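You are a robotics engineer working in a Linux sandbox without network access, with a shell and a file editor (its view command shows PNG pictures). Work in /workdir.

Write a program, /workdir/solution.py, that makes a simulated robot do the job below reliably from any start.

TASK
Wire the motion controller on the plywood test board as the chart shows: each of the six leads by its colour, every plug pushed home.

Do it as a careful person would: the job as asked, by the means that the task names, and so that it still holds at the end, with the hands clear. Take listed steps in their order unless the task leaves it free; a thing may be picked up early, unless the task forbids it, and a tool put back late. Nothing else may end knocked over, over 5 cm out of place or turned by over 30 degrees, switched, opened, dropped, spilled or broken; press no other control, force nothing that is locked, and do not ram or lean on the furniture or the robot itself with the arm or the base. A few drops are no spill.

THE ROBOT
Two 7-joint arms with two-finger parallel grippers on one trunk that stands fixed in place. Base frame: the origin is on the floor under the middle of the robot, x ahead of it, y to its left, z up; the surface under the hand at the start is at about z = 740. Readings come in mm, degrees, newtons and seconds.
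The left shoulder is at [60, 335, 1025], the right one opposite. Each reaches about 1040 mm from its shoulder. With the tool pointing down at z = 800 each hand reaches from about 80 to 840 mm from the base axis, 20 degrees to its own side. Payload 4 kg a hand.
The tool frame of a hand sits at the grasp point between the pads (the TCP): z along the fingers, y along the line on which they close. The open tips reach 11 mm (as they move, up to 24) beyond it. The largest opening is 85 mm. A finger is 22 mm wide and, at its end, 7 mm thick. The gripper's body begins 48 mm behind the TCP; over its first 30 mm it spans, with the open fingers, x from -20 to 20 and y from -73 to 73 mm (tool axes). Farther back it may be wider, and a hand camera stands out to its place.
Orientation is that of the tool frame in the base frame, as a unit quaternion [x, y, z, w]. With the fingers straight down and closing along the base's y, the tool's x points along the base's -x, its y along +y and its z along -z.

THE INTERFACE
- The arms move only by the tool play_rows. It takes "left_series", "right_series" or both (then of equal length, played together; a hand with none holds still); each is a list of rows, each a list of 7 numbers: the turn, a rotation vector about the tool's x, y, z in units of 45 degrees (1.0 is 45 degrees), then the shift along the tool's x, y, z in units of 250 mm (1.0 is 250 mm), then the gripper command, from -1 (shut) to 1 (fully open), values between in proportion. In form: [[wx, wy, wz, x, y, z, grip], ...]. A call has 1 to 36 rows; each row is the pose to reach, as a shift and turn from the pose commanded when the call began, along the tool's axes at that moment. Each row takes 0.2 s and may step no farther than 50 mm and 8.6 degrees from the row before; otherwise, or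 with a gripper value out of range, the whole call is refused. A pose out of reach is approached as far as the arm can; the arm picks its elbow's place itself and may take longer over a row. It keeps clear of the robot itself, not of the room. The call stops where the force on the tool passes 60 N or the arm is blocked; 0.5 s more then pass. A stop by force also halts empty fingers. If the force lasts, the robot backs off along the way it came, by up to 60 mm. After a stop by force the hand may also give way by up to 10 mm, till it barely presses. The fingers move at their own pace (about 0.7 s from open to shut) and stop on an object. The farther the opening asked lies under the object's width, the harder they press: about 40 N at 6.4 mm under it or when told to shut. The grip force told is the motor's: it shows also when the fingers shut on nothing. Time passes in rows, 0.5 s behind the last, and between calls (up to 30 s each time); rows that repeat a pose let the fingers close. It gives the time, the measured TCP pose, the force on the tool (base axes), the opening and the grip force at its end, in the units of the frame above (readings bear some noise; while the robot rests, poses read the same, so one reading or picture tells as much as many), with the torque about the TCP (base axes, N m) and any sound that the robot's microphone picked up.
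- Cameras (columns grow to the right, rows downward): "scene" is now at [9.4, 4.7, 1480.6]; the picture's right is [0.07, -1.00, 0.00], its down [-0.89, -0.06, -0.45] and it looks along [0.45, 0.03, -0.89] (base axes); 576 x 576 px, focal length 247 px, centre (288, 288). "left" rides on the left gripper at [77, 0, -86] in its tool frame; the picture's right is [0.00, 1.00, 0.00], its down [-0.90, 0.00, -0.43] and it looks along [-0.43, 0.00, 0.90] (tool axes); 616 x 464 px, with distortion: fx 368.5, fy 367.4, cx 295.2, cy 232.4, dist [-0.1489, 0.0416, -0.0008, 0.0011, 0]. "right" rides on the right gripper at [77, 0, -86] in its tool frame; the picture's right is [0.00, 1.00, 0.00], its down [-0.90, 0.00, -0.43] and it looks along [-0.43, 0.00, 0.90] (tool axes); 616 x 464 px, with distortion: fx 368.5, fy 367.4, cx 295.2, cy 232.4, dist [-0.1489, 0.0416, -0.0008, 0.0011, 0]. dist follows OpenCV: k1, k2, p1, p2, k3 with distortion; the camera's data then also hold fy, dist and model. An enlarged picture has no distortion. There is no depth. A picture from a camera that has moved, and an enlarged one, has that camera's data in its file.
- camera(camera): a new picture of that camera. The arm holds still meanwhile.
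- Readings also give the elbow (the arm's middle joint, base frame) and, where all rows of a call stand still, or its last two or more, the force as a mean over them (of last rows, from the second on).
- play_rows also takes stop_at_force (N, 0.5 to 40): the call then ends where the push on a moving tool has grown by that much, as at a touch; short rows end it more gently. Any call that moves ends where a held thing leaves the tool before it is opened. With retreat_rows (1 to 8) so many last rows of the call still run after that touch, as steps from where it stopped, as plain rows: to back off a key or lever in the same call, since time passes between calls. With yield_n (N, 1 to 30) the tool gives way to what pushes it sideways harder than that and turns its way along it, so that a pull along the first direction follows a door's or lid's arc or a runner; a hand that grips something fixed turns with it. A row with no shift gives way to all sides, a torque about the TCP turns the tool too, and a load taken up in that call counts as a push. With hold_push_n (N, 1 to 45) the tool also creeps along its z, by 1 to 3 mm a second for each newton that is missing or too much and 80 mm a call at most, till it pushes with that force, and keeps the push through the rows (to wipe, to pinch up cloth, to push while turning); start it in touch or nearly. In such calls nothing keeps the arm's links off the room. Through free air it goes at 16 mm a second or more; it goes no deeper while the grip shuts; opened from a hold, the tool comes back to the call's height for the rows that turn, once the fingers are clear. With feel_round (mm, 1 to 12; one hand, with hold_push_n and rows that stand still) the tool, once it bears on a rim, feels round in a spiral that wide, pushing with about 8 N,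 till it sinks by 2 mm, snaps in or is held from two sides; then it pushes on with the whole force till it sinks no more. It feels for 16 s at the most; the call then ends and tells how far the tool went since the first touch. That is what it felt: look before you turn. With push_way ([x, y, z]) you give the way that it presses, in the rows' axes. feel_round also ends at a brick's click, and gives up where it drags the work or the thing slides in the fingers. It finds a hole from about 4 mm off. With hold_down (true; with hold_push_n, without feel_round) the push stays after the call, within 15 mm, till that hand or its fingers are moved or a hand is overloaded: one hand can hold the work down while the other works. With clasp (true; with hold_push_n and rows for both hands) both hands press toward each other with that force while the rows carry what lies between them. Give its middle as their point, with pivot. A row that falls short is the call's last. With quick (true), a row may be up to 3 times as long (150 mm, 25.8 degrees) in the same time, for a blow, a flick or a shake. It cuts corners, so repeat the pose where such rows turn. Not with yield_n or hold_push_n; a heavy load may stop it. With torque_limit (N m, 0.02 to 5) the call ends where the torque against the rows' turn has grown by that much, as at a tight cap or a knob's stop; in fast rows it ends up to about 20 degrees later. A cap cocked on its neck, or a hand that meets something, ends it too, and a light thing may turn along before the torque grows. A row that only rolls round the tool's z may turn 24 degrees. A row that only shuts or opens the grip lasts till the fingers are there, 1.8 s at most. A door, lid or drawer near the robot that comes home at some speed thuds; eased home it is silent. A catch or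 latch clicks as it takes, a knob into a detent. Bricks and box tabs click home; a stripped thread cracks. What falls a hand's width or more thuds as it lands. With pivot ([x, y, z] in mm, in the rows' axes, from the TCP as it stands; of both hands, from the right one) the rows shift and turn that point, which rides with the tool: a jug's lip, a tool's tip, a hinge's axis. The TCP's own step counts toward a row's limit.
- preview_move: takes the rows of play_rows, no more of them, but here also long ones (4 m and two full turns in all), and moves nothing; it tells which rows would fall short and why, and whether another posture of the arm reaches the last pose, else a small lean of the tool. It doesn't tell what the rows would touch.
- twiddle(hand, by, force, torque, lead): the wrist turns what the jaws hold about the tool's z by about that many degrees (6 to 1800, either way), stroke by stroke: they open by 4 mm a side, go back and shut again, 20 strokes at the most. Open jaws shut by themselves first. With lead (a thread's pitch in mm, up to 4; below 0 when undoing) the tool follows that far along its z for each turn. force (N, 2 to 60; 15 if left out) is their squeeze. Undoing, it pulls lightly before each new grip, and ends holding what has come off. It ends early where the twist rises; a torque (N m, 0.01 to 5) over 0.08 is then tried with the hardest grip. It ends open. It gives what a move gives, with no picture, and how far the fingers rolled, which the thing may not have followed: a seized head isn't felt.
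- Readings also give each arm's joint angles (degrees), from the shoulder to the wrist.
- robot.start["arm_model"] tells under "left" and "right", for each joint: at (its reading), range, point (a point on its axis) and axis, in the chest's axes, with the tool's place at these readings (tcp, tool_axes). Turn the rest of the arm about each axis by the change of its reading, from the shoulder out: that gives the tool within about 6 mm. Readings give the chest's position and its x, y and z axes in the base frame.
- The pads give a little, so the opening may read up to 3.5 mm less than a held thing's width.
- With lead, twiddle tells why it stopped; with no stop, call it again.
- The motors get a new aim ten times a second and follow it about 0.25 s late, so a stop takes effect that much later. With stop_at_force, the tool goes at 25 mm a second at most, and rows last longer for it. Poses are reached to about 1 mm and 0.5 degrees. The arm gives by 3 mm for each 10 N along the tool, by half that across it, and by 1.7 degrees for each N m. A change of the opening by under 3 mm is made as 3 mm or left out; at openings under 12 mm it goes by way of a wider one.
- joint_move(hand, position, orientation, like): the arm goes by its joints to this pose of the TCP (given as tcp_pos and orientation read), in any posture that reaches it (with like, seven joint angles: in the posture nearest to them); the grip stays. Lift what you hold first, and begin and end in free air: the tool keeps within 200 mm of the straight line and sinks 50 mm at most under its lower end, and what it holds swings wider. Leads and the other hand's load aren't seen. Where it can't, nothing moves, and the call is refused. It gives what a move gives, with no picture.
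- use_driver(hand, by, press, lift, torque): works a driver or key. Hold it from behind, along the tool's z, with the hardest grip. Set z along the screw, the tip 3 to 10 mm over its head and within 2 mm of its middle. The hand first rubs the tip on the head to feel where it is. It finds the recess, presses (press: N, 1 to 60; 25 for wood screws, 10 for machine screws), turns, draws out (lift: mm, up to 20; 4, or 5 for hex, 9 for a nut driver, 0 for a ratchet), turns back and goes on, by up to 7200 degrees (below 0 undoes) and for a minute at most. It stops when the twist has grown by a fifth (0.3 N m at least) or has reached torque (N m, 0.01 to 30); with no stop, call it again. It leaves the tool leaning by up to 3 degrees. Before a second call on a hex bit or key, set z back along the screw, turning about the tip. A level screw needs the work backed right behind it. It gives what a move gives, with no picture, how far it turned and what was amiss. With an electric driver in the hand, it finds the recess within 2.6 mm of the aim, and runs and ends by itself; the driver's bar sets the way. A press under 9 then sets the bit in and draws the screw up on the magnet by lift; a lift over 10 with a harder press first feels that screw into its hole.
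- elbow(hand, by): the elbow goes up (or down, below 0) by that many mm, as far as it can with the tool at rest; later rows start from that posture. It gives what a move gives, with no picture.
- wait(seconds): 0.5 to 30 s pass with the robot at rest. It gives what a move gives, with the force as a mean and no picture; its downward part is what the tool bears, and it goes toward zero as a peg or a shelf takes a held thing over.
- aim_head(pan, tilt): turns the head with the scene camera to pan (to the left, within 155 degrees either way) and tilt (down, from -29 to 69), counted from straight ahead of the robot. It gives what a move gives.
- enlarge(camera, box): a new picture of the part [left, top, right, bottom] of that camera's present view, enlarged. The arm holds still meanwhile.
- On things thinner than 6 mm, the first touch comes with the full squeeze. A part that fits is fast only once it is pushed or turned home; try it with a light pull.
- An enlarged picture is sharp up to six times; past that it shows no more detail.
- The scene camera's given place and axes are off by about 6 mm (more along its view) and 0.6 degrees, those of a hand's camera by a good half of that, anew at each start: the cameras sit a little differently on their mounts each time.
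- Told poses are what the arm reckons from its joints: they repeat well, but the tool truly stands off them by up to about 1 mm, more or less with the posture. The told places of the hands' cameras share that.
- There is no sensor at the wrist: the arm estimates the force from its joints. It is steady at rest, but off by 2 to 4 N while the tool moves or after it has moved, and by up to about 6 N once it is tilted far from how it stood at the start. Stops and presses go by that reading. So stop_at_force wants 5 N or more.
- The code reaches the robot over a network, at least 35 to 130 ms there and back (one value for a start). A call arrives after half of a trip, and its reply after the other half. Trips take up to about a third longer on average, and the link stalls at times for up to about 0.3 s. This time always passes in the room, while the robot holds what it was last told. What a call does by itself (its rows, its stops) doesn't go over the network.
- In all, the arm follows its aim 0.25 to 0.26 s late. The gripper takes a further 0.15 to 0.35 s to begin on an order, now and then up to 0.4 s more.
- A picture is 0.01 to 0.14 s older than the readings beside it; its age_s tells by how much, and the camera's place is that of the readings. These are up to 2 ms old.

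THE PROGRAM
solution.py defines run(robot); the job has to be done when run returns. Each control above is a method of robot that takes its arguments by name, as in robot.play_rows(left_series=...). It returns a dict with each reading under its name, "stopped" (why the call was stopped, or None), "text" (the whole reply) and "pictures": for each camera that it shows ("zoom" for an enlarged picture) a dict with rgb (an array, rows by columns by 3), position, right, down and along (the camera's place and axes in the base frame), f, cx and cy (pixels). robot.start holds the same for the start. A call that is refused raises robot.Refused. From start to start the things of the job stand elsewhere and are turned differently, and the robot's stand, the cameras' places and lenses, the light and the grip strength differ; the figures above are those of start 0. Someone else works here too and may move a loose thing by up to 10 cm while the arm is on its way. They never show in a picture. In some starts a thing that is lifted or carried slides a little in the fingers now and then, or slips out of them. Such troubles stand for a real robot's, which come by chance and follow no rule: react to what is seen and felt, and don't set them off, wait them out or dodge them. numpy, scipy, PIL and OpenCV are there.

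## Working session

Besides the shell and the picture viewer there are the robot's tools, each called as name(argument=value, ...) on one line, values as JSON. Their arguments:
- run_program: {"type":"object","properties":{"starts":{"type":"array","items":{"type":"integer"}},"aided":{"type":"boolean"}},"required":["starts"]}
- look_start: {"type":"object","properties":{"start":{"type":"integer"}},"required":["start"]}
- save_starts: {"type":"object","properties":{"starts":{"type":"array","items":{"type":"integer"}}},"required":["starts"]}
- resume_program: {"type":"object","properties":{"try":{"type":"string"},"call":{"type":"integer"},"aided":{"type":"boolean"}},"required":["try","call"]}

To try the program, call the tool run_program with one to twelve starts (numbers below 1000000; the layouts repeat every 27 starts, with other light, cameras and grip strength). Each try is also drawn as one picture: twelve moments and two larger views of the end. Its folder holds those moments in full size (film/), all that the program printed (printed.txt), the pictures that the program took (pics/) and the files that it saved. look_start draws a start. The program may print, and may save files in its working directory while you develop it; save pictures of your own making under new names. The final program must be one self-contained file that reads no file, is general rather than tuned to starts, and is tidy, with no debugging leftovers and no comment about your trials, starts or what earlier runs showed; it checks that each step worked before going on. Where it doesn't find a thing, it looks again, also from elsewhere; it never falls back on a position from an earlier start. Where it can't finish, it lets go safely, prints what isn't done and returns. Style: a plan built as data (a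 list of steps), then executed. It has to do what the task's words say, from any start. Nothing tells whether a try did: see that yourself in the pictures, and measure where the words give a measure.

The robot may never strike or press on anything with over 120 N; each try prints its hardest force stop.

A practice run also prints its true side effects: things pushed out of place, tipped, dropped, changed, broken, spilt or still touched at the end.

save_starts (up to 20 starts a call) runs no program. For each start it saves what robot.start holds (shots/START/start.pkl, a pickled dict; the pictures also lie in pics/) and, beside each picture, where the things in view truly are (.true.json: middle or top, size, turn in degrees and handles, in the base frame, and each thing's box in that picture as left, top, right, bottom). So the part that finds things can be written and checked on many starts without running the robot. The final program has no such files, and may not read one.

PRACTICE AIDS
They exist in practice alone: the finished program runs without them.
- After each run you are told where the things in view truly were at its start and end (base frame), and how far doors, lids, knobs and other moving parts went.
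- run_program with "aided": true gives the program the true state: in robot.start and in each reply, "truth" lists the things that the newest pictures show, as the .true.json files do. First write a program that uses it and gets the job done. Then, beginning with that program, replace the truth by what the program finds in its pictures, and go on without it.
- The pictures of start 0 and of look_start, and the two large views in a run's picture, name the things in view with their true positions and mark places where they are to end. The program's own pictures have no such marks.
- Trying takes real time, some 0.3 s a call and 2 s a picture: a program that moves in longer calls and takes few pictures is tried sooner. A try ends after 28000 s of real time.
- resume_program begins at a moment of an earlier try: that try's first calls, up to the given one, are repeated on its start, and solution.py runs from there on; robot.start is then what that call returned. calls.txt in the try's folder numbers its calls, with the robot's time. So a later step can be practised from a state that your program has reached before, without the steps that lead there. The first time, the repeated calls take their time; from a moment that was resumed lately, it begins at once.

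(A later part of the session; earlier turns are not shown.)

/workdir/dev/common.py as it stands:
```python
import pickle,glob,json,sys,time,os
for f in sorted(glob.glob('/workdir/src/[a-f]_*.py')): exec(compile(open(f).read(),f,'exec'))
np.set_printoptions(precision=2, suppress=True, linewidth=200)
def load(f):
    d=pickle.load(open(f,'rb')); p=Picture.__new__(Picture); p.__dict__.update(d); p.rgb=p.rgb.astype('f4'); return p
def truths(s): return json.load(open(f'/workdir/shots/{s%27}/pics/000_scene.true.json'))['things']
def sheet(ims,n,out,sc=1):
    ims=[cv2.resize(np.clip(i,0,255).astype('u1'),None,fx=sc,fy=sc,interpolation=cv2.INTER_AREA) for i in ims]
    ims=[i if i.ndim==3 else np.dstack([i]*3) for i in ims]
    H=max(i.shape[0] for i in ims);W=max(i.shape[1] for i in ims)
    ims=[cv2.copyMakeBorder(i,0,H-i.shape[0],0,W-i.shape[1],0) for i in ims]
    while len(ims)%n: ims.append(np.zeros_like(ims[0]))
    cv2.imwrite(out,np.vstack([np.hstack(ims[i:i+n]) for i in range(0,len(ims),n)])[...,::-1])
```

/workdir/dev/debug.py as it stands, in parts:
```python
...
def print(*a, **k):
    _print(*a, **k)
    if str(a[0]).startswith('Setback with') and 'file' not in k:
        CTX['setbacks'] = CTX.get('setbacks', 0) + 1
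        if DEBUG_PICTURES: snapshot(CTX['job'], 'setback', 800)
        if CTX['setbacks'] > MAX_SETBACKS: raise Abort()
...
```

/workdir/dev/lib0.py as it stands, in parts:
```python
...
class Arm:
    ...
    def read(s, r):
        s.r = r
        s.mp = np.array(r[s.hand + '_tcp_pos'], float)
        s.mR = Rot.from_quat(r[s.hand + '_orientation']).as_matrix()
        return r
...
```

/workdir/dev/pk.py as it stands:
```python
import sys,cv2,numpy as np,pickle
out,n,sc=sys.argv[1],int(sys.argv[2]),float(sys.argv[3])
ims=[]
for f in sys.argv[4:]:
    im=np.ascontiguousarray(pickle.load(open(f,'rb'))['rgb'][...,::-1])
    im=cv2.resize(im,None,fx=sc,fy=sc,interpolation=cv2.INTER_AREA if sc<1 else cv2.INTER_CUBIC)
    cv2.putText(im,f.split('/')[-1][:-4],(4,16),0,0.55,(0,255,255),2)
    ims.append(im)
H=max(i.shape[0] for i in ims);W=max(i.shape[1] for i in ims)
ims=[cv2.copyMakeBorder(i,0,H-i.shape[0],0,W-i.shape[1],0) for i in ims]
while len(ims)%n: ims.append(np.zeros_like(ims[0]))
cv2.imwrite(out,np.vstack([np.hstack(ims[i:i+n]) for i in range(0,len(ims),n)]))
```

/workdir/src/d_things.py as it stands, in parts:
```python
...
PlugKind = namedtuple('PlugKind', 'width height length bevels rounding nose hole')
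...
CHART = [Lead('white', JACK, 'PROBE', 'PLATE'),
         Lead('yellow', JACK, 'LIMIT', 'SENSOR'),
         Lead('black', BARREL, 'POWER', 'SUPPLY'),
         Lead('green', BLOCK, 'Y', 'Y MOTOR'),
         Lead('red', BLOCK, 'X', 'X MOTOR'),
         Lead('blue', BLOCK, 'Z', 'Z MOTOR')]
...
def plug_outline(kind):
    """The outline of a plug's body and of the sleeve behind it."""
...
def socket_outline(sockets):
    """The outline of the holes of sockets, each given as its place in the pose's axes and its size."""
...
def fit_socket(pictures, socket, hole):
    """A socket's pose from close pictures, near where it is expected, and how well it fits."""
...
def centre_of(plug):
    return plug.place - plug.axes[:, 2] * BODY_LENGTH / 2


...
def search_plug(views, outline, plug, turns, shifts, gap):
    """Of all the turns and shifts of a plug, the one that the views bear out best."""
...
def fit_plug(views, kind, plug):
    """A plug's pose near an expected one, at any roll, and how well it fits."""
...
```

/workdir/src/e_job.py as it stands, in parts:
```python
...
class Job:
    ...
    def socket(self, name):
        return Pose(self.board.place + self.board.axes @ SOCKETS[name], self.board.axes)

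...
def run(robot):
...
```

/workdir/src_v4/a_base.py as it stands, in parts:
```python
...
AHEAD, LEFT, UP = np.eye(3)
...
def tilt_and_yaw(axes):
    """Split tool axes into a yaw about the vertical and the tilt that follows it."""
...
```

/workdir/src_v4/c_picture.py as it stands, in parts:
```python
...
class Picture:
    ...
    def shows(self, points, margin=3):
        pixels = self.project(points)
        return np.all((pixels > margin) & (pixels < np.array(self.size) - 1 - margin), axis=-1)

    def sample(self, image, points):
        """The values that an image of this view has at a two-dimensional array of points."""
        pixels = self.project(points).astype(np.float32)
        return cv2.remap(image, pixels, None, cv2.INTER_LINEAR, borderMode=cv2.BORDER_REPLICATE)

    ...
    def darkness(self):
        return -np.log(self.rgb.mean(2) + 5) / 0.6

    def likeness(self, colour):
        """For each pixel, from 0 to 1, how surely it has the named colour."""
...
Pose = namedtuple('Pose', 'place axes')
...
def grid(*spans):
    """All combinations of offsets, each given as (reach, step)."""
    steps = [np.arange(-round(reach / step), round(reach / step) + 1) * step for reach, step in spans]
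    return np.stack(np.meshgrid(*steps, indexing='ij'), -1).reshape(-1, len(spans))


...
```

```bash
cd /workdir; cat > dev/ie.py <<'E'
exec(open('/workdir/dev/common.py').read())
import re
from multiprocessing import Pool
items=[]
for d in sorted(glob.glob('runs/018_start*')+glob.glob('runs/020_start*')):
    for f in sorted(glob.glob(d+'/f*_socket.pkl')):
        r=pickle.load(open(f,'rb')); n=r['pics'][-1]
        pf=f'{d}/p{n:03d}_right.pkl'
        if not os.path.exists(pf): continue
        tag=pickle.load(open(pf,'rb'))['tag']
        if tag.startswith('survey') and '020' in d: items.append((pf,r,'empty',None))
        elif tag.startswith('inspect'): items.append((pf,r,'seated',tag.split()[1]))
k=0
for i,it in enumerate(items):
    if it[2]=='empty': items[i]=it[:3]+(CHART[k//2%6].colour,); k+=1
print(k,len(items))
def one(it):
    f,r,state,colour=it; p=load(f); socket=Pose(*r['expected']); lead=[l for l in CHART if l.colour==colour][0]
    seen,q=fit_socket([p],socket,lead.kind.hole)
    like=p.likeness(colour)
    pts=socket.place+grid((3,1.5),(3,1.5),(8,2))+14*UP
    return f,state,colour,q,np.linalg.norm(seen.place-socket.place),float(p.sample(like,pts[None]).mean()),socket.place
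if __name__=='__main__':
    with Pool(2) as pool: res=pool.map(one,items)
    pickle.dump(res,open('out/ie.pkl','wb'))
    for c in 'white yellow black green red blue'.split():
        for s in ('empty','seated'):
            g=[r for r in res if r[1]==s and r[2]==c]
            print(c,s,len(g),'q',np.percentile([r[3] for r in g],[0,5,25,50,75,95,100]),'like',np.percentile([r[5] for r in g],[0,5,25,50,75,95,100]))
E
time python3 dev/ie.py
```

```text
120 539
white empty 20 q [1. 1. 1. 1. 1. 1. 1.] like [0.24 0.25 0.27 0.3  0.31 0.33 0.35]
white seated 71 q [0.21 0.29 0.38 0.46 0.54 0.62 1.  ] like [0.25 0.94 1.   1.   1.   1.   1.  ]
yellow empty 20 q [1. 1. 1. 1. 1. 1. 1.] like [0.   0.   0.   0.08 0.19 0.2  0.21]
yellow seated 74 q [0.29 0.33 0.39 0.5  0.54 0.62 0.71] like [0.36 0.79 0.93 0.99 0.99 1.   1.  ]
black empty 20 q [0.96 1.   1.   1.   1.   1.   1.  ] like [0.01 0.01 0.03 0.41 0.87 0.95 0.95]
black seated 72 q [0.33 0.36 0.42 0.48 0.68 0.75 0.92] like [0.17 0.49 0.69 0.82 0.9  0.98 0.99]
green empty 20 q [1. 1. 1. 1. 1. 1. 1.] like [0. 0. 0. 0. 0. 0. 0.]
green seated 70 q [0.23 0.33 0.46 0.5  0.5  0.5  0.5 ] like [0.37 0.99 1.   1.   1.   1.   1.  ]
red empty 20 q [1. 1. 1. 1. 1. 1. 1.] like [0. 0. 0. 0. 0. 0. 0.]
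red seated 66 q [0.19 0.29 0.42 0.46 0.5  0.5  0.58] like [0.25 0.51 0.99 1.   1.   1.   1.  ]
blue empty 20 q [1. 1. 1. 1. 1. 1. 1.] like [0. 0. 0. 0. 0. 0. 0.]
blue seated 66 q [0.23 0.35 0.38 0.42 0.42 0.5  0.5 ] like [0.3  0.49 0.99 0.99 1.   1.   1.  ]
real	0m17.807s
user	0m28.220s
sys	0m5.771s
```

```bash
cd /workdir; python3 - <<'E'
import pickle,numpy as np,subprocess
res=pickle.load(open('out/ie.pkl','rb'))
s=[r for r in res if r[1]=='seated' and (r[3]>0.74 or (r[5]<0.4))]
for r in s: print(r[0],r[2],'q %.2f d %.1f like %.2f'%r[3:6])
e=[r for r in res if r[1]=='empty']; print('empty d',np.percentile([r[4] for r in e],[50,90,100]))
subprocess.run(['python3','dev/pk.py','out/a.png','5','0.42']+[r[0] for r in s][:15])
E
```

```text
runs/018_start13/p209_right.pkl green q 0.27 d 7.4 like 0.37
runs/018_start13/p211_right.pkl black q 0.75 d 2.4 like 0.49
runs/018_start13/p215_right.pkl white q 1.00 d 1.7 like 0.25
runs/018_start13/p222_right.pkl green q 0.23 d 10.1 like 0.37
runs/018_start19/p109_right.pkl black q 0.92 d 2.9 like 0.71
runs/018_start19/p213_right.pkl black q 0.75 d 3.8 like 0.69
runs/018_start4/p201_right.pkl black q 0.75 d 3.6 like 0.85
runs/018_start5/p189_right.pkl blue q 0.35 d 2.8 like 0.30
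runs/018_start5/p191_right.pkl blue q 0.35 d 2.9 like 0.30
runs/018_start7/p106_right.pkl black q 0.75 d 3.7 like 0.99
runs/018_start8/p168_right.pkl red q 0.38 d 1.3 like 0.25
runs/020_start14/p287_right.pkl blue q 0.38 d 2.7 like 0.36
runs/020_start14/p289_right.pkl blue q 0.42 d 2.4 like 0.36
runs/020_start15/p098_right.pkl black q 0.75 d 2.0 like 0.91
runs/020_start20/p122_right.pkl black q 0.75 d 3.2 like 0.92
runs/020_start24/p209_right.pkl red q 0.38 d 2.8 like 0.31
runs/020_start24/p254_right.pkl white q 0.50 d 11.5 like 0.36
runs/020_start25/p098_right.pkl black q 0.75 d 2.8 like 0.73
runs/020_start26/p131_right.pkl black q 0.71 d 3.3 like 0.17
runs/020_start9/p101_right.pkl black q 0.83 d 4.1 like 0.79
runs/020_start9/p295_right.pkl black q 0.75 d 3.6 like 0.76
runs/020_start9/p297_right.pkl yellow q 0.29 d 7.1 like 0.36
empty d [0.89375909 1.67821841 2.33849025]
```

View /workdir/out/a.png

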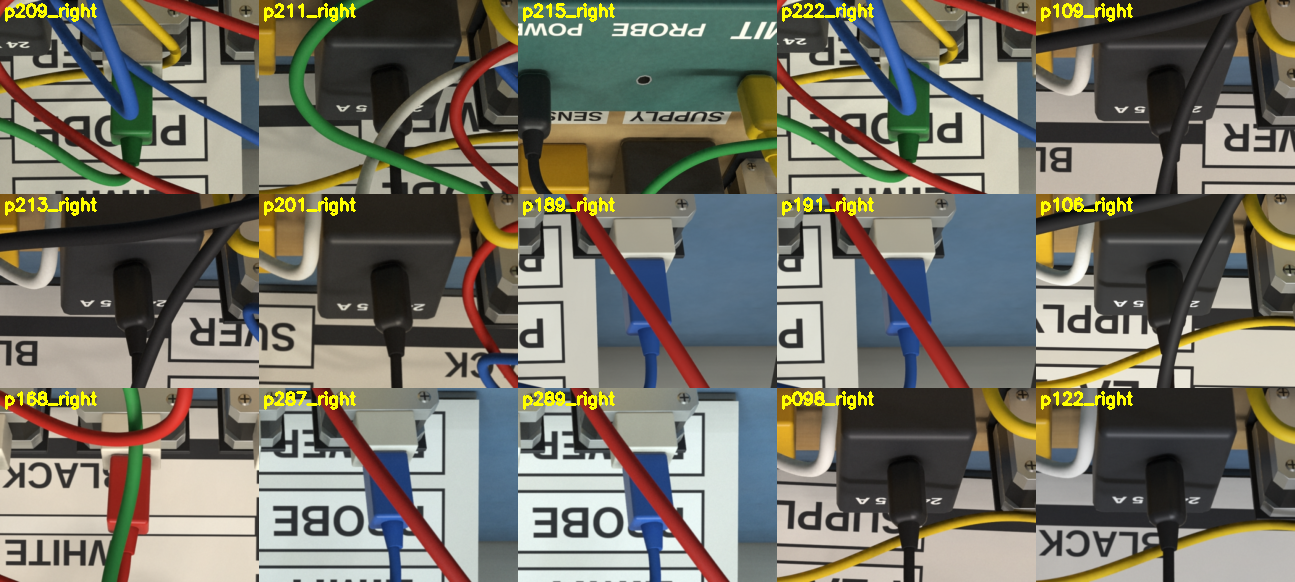

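```bash
cd /workdir; python3 - <<'E'
s=open('dev/ie.py').read()
s=s[:s.index("    like=p.likeness")]+'''    o=socket_outline([(np.zeros(3),lead.kind.hole)])(p,seen); dk=p.darkness()
    a=p.sample(dk,(o.points-1.0*o.outward)[None])[0]; b=p.sample(dk,(o.points+0.35*o.outward)[None])[0]
    return f,state,colour,q,np.linalg.norm(seen.place-socket.place),np.abs(np.sort(a-b)[[len(a)//10,len(a)//4,len(a)//2]]).min()*0+np.percentile(a-b,25),np.percentile(a-b,50)
if __name__=='__main__':
    with Pool(2) as pool: res=pool.map(one,items)
    for c in 'white yellow black green red blue'.split():
        for s in ('empty','seated'):
            g=[r for r in res if r[1]==s and r[2]==c and r[3]>0.55 and r[4]<4]
            if g: print(c,s,len(g),'q',np.percentile([r[3] for r in g],[0,50,100]),'p25',np.sort([r[5] for r in g])[[0,1%len(g),len(g)//2,-2%len(g),-1]],'p50',np.sort([r[6] for r in g])[[0,1%len(g),len(g)//2,-2%len(g),-1]])
'''
open('dev/ie2.py','w').write(s)
E
python3 dev/ie2.py
```

```text
120 539
white empty 20 q [1. 1. 1.] p25 [1.5  1.59 2.3  2.49 2.52] p50 [1.56 1.66 2.35 2.55 2.56]
white seated 2 q [0.58 0.79 1.  ] p25 [0.26 2.51 2.51 0.26 2.51] p50 [0.53 2.58 2.58 0.53 2.58]
yellow empty 20 q [1. 1. 1.] p25 [1.46 1.51 2.31 2.51 2.53] p50 [1.5  1.6  2.36 2.56 2.57]
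yellow seated 5 q [0.58 0.58 0.62] p25 [0.11 0.17 0.25 0.38 0.98] p50 [0.53 0.67 0.72 0.75 1.21]
black empty 20 q [0.96 1.   1.  ] p25 [1.34 1.39 2.33 2.53 2.53] p50 [1.43 1.5  2.38 2.57 2.57]
black seated 31 q [0.58 0.71 0.92] p25 [0.19 0.32 0.47 0.59 0.61] p50 [0.62 0.67 0.87 1.01 1.05]
green empty 20 q [1. 1. 1.] p25 [1.19 1.25 2.4  2.61 2.61] p50 [1.38 1.38 2.43 2.64 2.64]
red empty 20 q [1. 1. 1.] p25 [1.27 1.33 2.37 2.59 2.6 ] p50 [1.4  1.4  2.43 2.61 2.62]
red seated 1 q [0.58 0.58 0.58] p25 [0.04 0.04 0.04 0.04 0.04] p50 [0.91 0.91 0.91 0.91 0.91]
blue empty 20 q [1. 1. 1.] p25 [1.13 1.2  2.34 2.58 2.62] p50 [1.28 1.32 2.39 2.61 2.64]
```

```bash
cd /workdir; grep -n "feel_down\|fit_board\|spot_plugs\|SETBACK\|pick_up" runs/020_start26/log.txt | sed 's/  */ /g' | awk '$2+0>1550 || $2+0<130' | cut -c1-230 | head -50
```

```text
8: 48.9 fit_board [pic4] -> [<[562.2 21.7 780.7] z[ 0. 0. 57.] x[57. 0. -0.]> 0.92]
24: 64.2 > pick_up white
28: 64.2 spot_plugs pic17 -> []
29: 64.2 spot_plugs pic18 -> [[0.8970363 <[ 651.1 -272.1 745.2] z[-6. 57. 0.] x[-57. -6. 0.]>] [0.8968715 <[ 690.1 -270.6 745.2] z[-6. 57. 0.] x[-57. -6. 0.]>]]
31: 68.8 spot_plugs pic19 -> [[0.93489134 <[ 690.1 -270.6 745.2] z[-6. 57. 0.] x[-57. -6. 0.]>] [0.9089195 <[ 651.1 -273.6 745.2] z[-6. 57. 0.] x[-57. -6. 0.]>]]
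32: 68.8 > feel_down right Grasp(1.23 [ 692.2 -285. 744.7] 26.0 0 0.0)
33: 73.5 < feel_down 2.50 | l [480 419 1059] w29.5 F[0 0 0] q[-18 17 -8 84 2 79 -80] | r [692 -284 766] w25.9 F[-1 0 1] q[7 58 7 66 -7 54 93]
34: 83.6 < pick_up None | l [480 419 1059] w29.5 F[-1 1 2] q[-18 17 -8 84 2 79 -80] | r [413 -286 1169] w12.1 F[1 -1 0] q[12 6 6 78 -1 96 87]
317:1160.6 SETBACK in reach_for_hanging the green plug does not hang free and square | l [480 420 1060] w85.1 F[0 0 0] q[-19 17 -9 84 3 79 -80] | r [480 -290 1060] w30.1 F[-1 -2 -2] q[10 16 7 86 -2 79 87]
322:1160.6 > pick_up green
327:1160.6 spot_plugs pic191 -> [[0.73698187 <[361. 45.8 746.2] z[-29. 50. 0.] x[-50. -29. 0.]>]]
329:1177.5 spot_plugs pic192 -> [[0.9993966 <[362.5 45.8 746.2] z[-29. 50. 0.] x[-50. -29. 0.]>]]
330:1177.5 > feel_down left Grasp(1.23 [368.4 33.7 744.7] 28.0 0 0.0)
331:1181.8 < feel_down 2.50 | l [368 33 765] w27.2 F[1 -1 2] q[2 76 -82 108 79 78 131] | r [480 -290 1060] w30.1 F[-2 0 -1] q[10 16 7 86 -2 79 87]
332:1187.2 < pick_up None | l [368 34 1170] w14.0 F[2 1 1] q[6 41 -96 63 45 114 157] | r [480 -290 1060] w30.1 F[-2 -1 -1] q[10 16 7 86 -2 79 87]
356:1391.4 SETBACK in reach_for_hanging the green plug does not hang free and square | l [481 420 1060] w30.1 F[2 1 2] q[-18 17 -8 84 2 79 -80] | r [480 -290 1060] w85.1 F[-2 -1 -2] q[10 16 7 85 -2 79 86]
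361:1391.4 > pick_up green
366:1391.4 spot_plugs pic216 -> [[0.975385 <[372.1 302.4 746.2] z[-6. 57. 0.] x[-57. -6. 0.]>]]
368:1395.5 spot_plugs pic217 -> [[0.9875834 <[373.6 300.9 746.2] z[-6. 57. 0.] x[-57. -6. 0.]>]]
369:1395.5 > feel_down left Grasp(1.23 [374.9 288.3 744.7] 28.0 0 0.0)
370:1399.5 < feel_down 2.50 | l [375 288 765] w26.8 F[1 0 1] q[1 34 -8 131 16 16 -114] | r [480 -290 1060] w85.1 F[-3 -1 -1] q[10 16 7 85 -2 79 86]
371:1404.7 < pick_up None | l [375 288 1169] w14.0 F[-1 -1 -1] q[-9 1 -16 83 0 96 -99] | r [480 -290 1060] w85.1 F[-2 -1 -1] q[10 16 7 85 -2 79 86]
436:1706.9 > pick_up red
441:1706.9 spot_plugs pic270 -> []
442:1706.9 spot_plugs pic271 -> [[0.84893966 <[ 595.6 -198.6 746.2] z[-6. 57. 0.] x[-57. -6. 0.]>] [0.770769 <[ 624.1 -191.1 746.2] z[-6. 57. 0.] x[-57. -6. 0.]>]]
444:1712.3 spot_plugs pic272 -> [[0.9523535 <[ 623. -191.6 746.2] z[-18. 54. 0.] x[-54. -18. 0.]>] [0.94348234 <[ 598.6 -201.6 746.2] z[-6. 57. 0.] x[-57. -6. 0.]>]]
445:1712.3 > feel_down right Grasp(1.16 [ 597.2 -214.8 744.7] 23.5 0 0.0)
447:1717.0 < feel_down 10.34 | l [480 420 1060] w30.1 F[0 1 1] q[-19 17 -9 84 3 80 -80] | r [600 -214 773] w23.6 F[-1 -2 0] q[15 50 5 84 -6 47 87]
449:1719.9 spot_plugs pic273 -> [[0.96194893 <[ 623. -191.6 746.2] z[-18. 54. 0.] x[-54. -18. 0.]>] [0.9590459 <[ 597.1 -200.1 746.2] z[-6. 57. 0.] x[-57. -6. 0.]>]]
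450:1719.9 > feel_down right Grasp(1.18 [ 629.7 -204. 744.7] 25.0 0 0.0)
452:1724.7 < feel_down 10.64 | l [480 420 1060] w30.1 F[0 1 1] q[-19 17 -9 84 3 80 -80] | r [630 -204 773] w24.8 F[-1 -3 1] q[14 53 4 75 -4 52 92]
454:1728.4 spot_plugs pic274 -> [[0.9600959 <[ 623. -191.6 746.2] z[-18. 54. 0.] x[-54. -18. 0.]>] [0.92812157 <[ 598.6 -201.6 746.2] z[-6. 57. 0.] x[-57. -6. 0.]>]]
455:1728.4 > feel_down right Grasp(0.80 [ 630.5 -204.3 744.7] 0.0 0.0 -22)
457:1732.1 < feel_down 16.74 | l [480 420 1060] w30.1 F[0 2 0] q[-19 17 -9 84 3 80 -80] | r [629 -204 779] w0.0 F[-1 -2 1] q[13 53 2 75 -2 52 92]
460:1738.5 spot_plugs pic275 -> [[0.96618396 <[ 631.6 -191.1 746.2] z[-6. 57. 0.] x[-57. -6. 0.]>] [0.9311363 <[ 598.6 -201.6 746.2] z[-6. 57. 0.] x[-57. -6. 0.]>]]
461:1738.5 > feel_down right Grasp(0.80 [ 595.3 -215.4 744.7] 0.0 0.0 22)
463:1742.8 < feel_down 16.64 | l [480 420 1060] w30.1 F[1 2 1] q[-19 17 -9 84 3 80 -80] | r [595 -216 779] w0.0 F[-2 -2 0] q[14 49 3 84 -2 48 85]
465:1746.8 SETBACK in pick_up the fingers do not get round the red lead | l [480 420 1060] w30.1 F[1 2 1] q[-19 17 -9 84 3 80 -80] | r [574 -218 814] w0.0 F[0 -3 -1] q[14 44 2 88 -2 49 84]
470:1753.5 > pick_up red
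475:1753.5 spot_plugs pic278 -> []
476:1753.5 spot_plugs pic279 -> [[0.8566236 <[ 595.6 -198.6 746.2] z[-6. 57. 0.] x[-57. -6. 0.]>] [0.8149589 <[ 630.1 -189.6 746.2] z[-6. 57. 0.] x[-57. -6. 0.]>]]
478:1758.3 spot_plugs pic280 -> [[0.99339485 <[ 597.1 -200.1 746.2] z[-6. 57. 0.] x[-57. -6. 0.]>] [0.98908406 <[ 631.6 -189.6 746.2] z[-6. 57. 0.] x[-57. -6. 0.]>]]
479:1758.3 > feel_down right Grasp(0.73 [ 602.5 -253.4 740.7] 18 40 0.0)
481:1762.8 < feel_down 1.94 | l [480 420 1060] w30.1 F[1 2 0] q[-19 17 -9 84 3 80 -80] | r [602 -255 764] w18.0 F[-1 -2 1] q[10 50 3 84 -3 46 92]
482:1772.5 < pick_up None | l [480 420 1060] w30.1 F[1 2 0] q[-19 17 -9 84 3 80 -80] | r [412 -254 1128] w2.9 F[0 -1 0] q[12 6 0 85 0 89 85]
541:2017.5 > pick_up blue
546:2017.5 spot_plugs pic329 -> []
547:2017.5 spot_plugs pic330 -> [[0.9861255 <[ 391. -190.1 746.2] z[18. 54. 0.] x[-54. 18. 0.]>] [0.9758865 <[ 430. -203.6 746.2] z[18. 54. 0.] x[-54. 18. 0.]>]]
549:2021.8 spot_plugs pic331 -> [[0.99647075 <[ 391. -190.1 746.2] z[18. 54. 0.] x[-54. 18. 0.]>] [0.9769162 <[ 430. -203.6 746.2] z[18. 54. 0.] x[-54. 18. 0.]>]]
550:2021.8 > feel_down right Grasp(1.23 [ 387. -204.4 744.7] 28.0 0 0.0)
```

```bash
cd /workdir; cp -r src src_v5; cat > dev/sh.py <<'E'
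exec(open('/workdir/dev/common.py').read())
from multiprocessing import Pool
if not os.environ.get('SRC'):
  def spot_hanging(views, kind, expected, reach):
    steps = np.arange(-reach, reach + 1, 2.5)
    points = centre_of(expected) + grid(*[(reach, 2.5)] * 3)
    votes = 1.0
    for picture, like in views:
        scale = picture.scale(expected.place)
        blob = cv2.GaussianBlur(like, (0, 0), 3.5 * scale) - cv2.GaussianBlur(like, (0, 0), 12 * scale)
        rows = points.reshape(round(len(points) ** (1 / 3)), -1, 3)
        votes = np.minimum(votes, (picture.sample(blob, rows) * picture.shows(rows)).ravel())
    outline, fits = plug_outline(kind), []
    tilts = [tilt for tilt in grid((75, 15), (75, 15), (0, 1)) if np.linalg.norm(tilt) < 80]
    for _ in range(3):
        centre = points[votes.argmax()]; v=votes.max()
        votes[np.linalg.norm(points - centre, axis=1) < 25] = -1
        plug = Pose(expected.place + centre - centre_of(expected), expected.axes)
        plug = search_plug(views, outline, plug, tilts, grid(*[(8, 2)] * 3), 1.5)
        fits.append(fit_plug(views, kind, plug))
        if fits[-1][1] > 0.85: break
    return max(fits, key=lambda fit: fit[1])
items=[]
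for run in sys.argv[1:]:
  for f in sorted(glob.glob(f'runs/{run}*/f*_plug.pkl')):
    r=pickle.load(open(f,'rb'))
    if r['args']: items.append((f,r))
def one(it):
    f,r=it; d=os.path.dirname(f)
    pics=[load(glob.glob(f'{d}/p{n:03d}_*.pkl')[0]) for n in r['pics']]
    views=[(p,p.likeness(r['colour'])) for p in pics]; E=Pose(*r['expected']); t=time.time()
    P,q=spot_hanging(views,PlugKind(*r['kind']),E,*r['args']); O=Pose(*r['result'])
    T=[np.array(t['centre']) for t in pics[-1].truth if t['name']==r['colour']+' plug' and t['centre'][2]<960]
    err=lambda X:min([np.linalg.norm(X.place-10.7*X.axes[:,2]-c) for c in T] or [-1])
    tl=lambda X:np.round(tilt_and_yaw(X.axes)[0][:2])
    return f[5:-9],r['colour'],q,err(P),tl(P),r['q'],err(O),tl(O),np.linalg.norm(P.place-O.place),time.time()-t
if __name__=='__main__':
    with Pool(2) as pool: res=pool.map(one,items,4)
    print(len(res),'time',np.mean([r[9] for r in res]))
    for c in 'white yellow black green red blue'.split():
        g=[r for r in res if r[1]==c]; print(c,len(g),'new q',np.percentile([r[2] for r in g],[0,5,25,50]),'old',np.percentile([r[5] for r in g],[0,5,25,50]))
    for r in res:
        if r[2]<0.66 or r[8]>6 or np.linalg.norm(r[4]-r[7])>20 or r[5]<0.6: print(r[0],r[1],'NEW q%.2f e%.0f'%r[2:4],r[4],'OLD q%.2f e%.0f'%r[5:7],r[7],'d%.0f'%r[8])
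E
time python3 dev/sh.py 020
```

```text
251 time 2.039502711885004
white 55 new q [0.49 0.53 0.71 0.95] old [0.37 0.43 0.72 0.96]
yellow 30 new q [0.66 0.71 0.82 0.92] old [0.65 0.69 0.82 0.94]
black 35 new q [0.8  0.92 0.97 0.99] old [0.81 0.94 0.98 0.99]
green 45 new q [0.8  0.83 0.89 0.93] old [0.62 0.68 0.89 0.97]
red 58 new q [0.6  0.78 0.89 0.96] old [0.77 0.8  0.9  0.97]
blue 28 new q [0.84 0.91 0.94 0.99] old [0.87 0.92 0.95 0.99]
020_start14/f048 white NEW q0.61 e3 [ 12. -55.] OLD q0.45 e99 [-30. -49.] d95
020_start14/f051 white NEW q0.83 e6 [ -4. -45.] OLD q0.56 e92 [  9. -19.] d87
020_start14/f056 white NEW q0.97 e1 [ 20. -68.] OLD q0.55 e10 [-28.  -0.] d19
020_start14/f078 white NEW q0.52 e3 [ 20. -30.] OLD q0.38 e74 [-57.  18.] d72
020_start14/f081 white NEW q0.64 e5 [ 16. -29.] OLD q0.54 e109 [ 24. -47.] d115
020_start14/f089 white NEW q0.64 e8 [ 46. -60.] OLD q0.73 e2 [-12. -35.] d20
020_start14/f092 white NEW q0.88 e4 [-33.   1.] OLD q0.89 e1 [-41.  20.] d9
020_start14/f095 white NEW q0.56 e1 [-16. -34.] OLD q0.39 e74 [-42. -40.] d76
020_start14/f098 white NEW q0.63 e23 [ 26. -49.] OLD q0.54 e104 [ 12. -37.] d119
020_start14/f104 white NEW q0.49 e25 [  3. -55.] OLD q0.37 e83 [  1. -61.] d107
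020_start14/f306 white NEW q0.58 e58 [ 56. -44.] OLD q0.54 e98 [-32. -58.] d88
020_start14/f309 white NEW q0.64 e4 [  0. -45.] OLD q0.80 e91 [ -1. -35.] d94
020_start14/f322 white NEW q0.59 e4 [  2. -54.] OLD q0.49 e75 [-44.  18.] d66
020_start14/f325 white NEW q0.66 e7 [ -0. -43.] OLD q0.78 e139 [-33.  31.] d122
020_start14/f328 white NEW q0.51 e152 [ 16. -70.] OLD q0.60 e232 [-10. -54.] d125
020_start14/f331 white NEW q0.54 e189 [-28.  77.] OLD q0.60 e259 [  1. -55.] d108
020_start14/f334 white NEW q0.94 e1 [ 27. -34.] OLD q0.78 e256 [-22. -17.] d248
020_start26/f169 green NEW q0.93 e3 [-63.  42.] OLD q0.66 e4 [-11. -68.] d22
020_start26/f172 green NEW q0.82 e3 [-51.  57.] OLD q0.62 e11 [-24. -55.] d22
020_start26/f195 green NEW q0.87 e4 [ 61. -42.] OLD q0.63 e10 [-60. -32.] d22
020_start9/f190 red NEW q0.60 e8 [  8. -71.] OLD q0.77 e1 [-36. -39.] d4
020_start9/f218 red NEW q0.81 e2 [ 37. -43.] OLD q1.00 e2 [-12. -27.] d10
real	4m23.751s
user	8m36.971s
sys	0m3.805s
```

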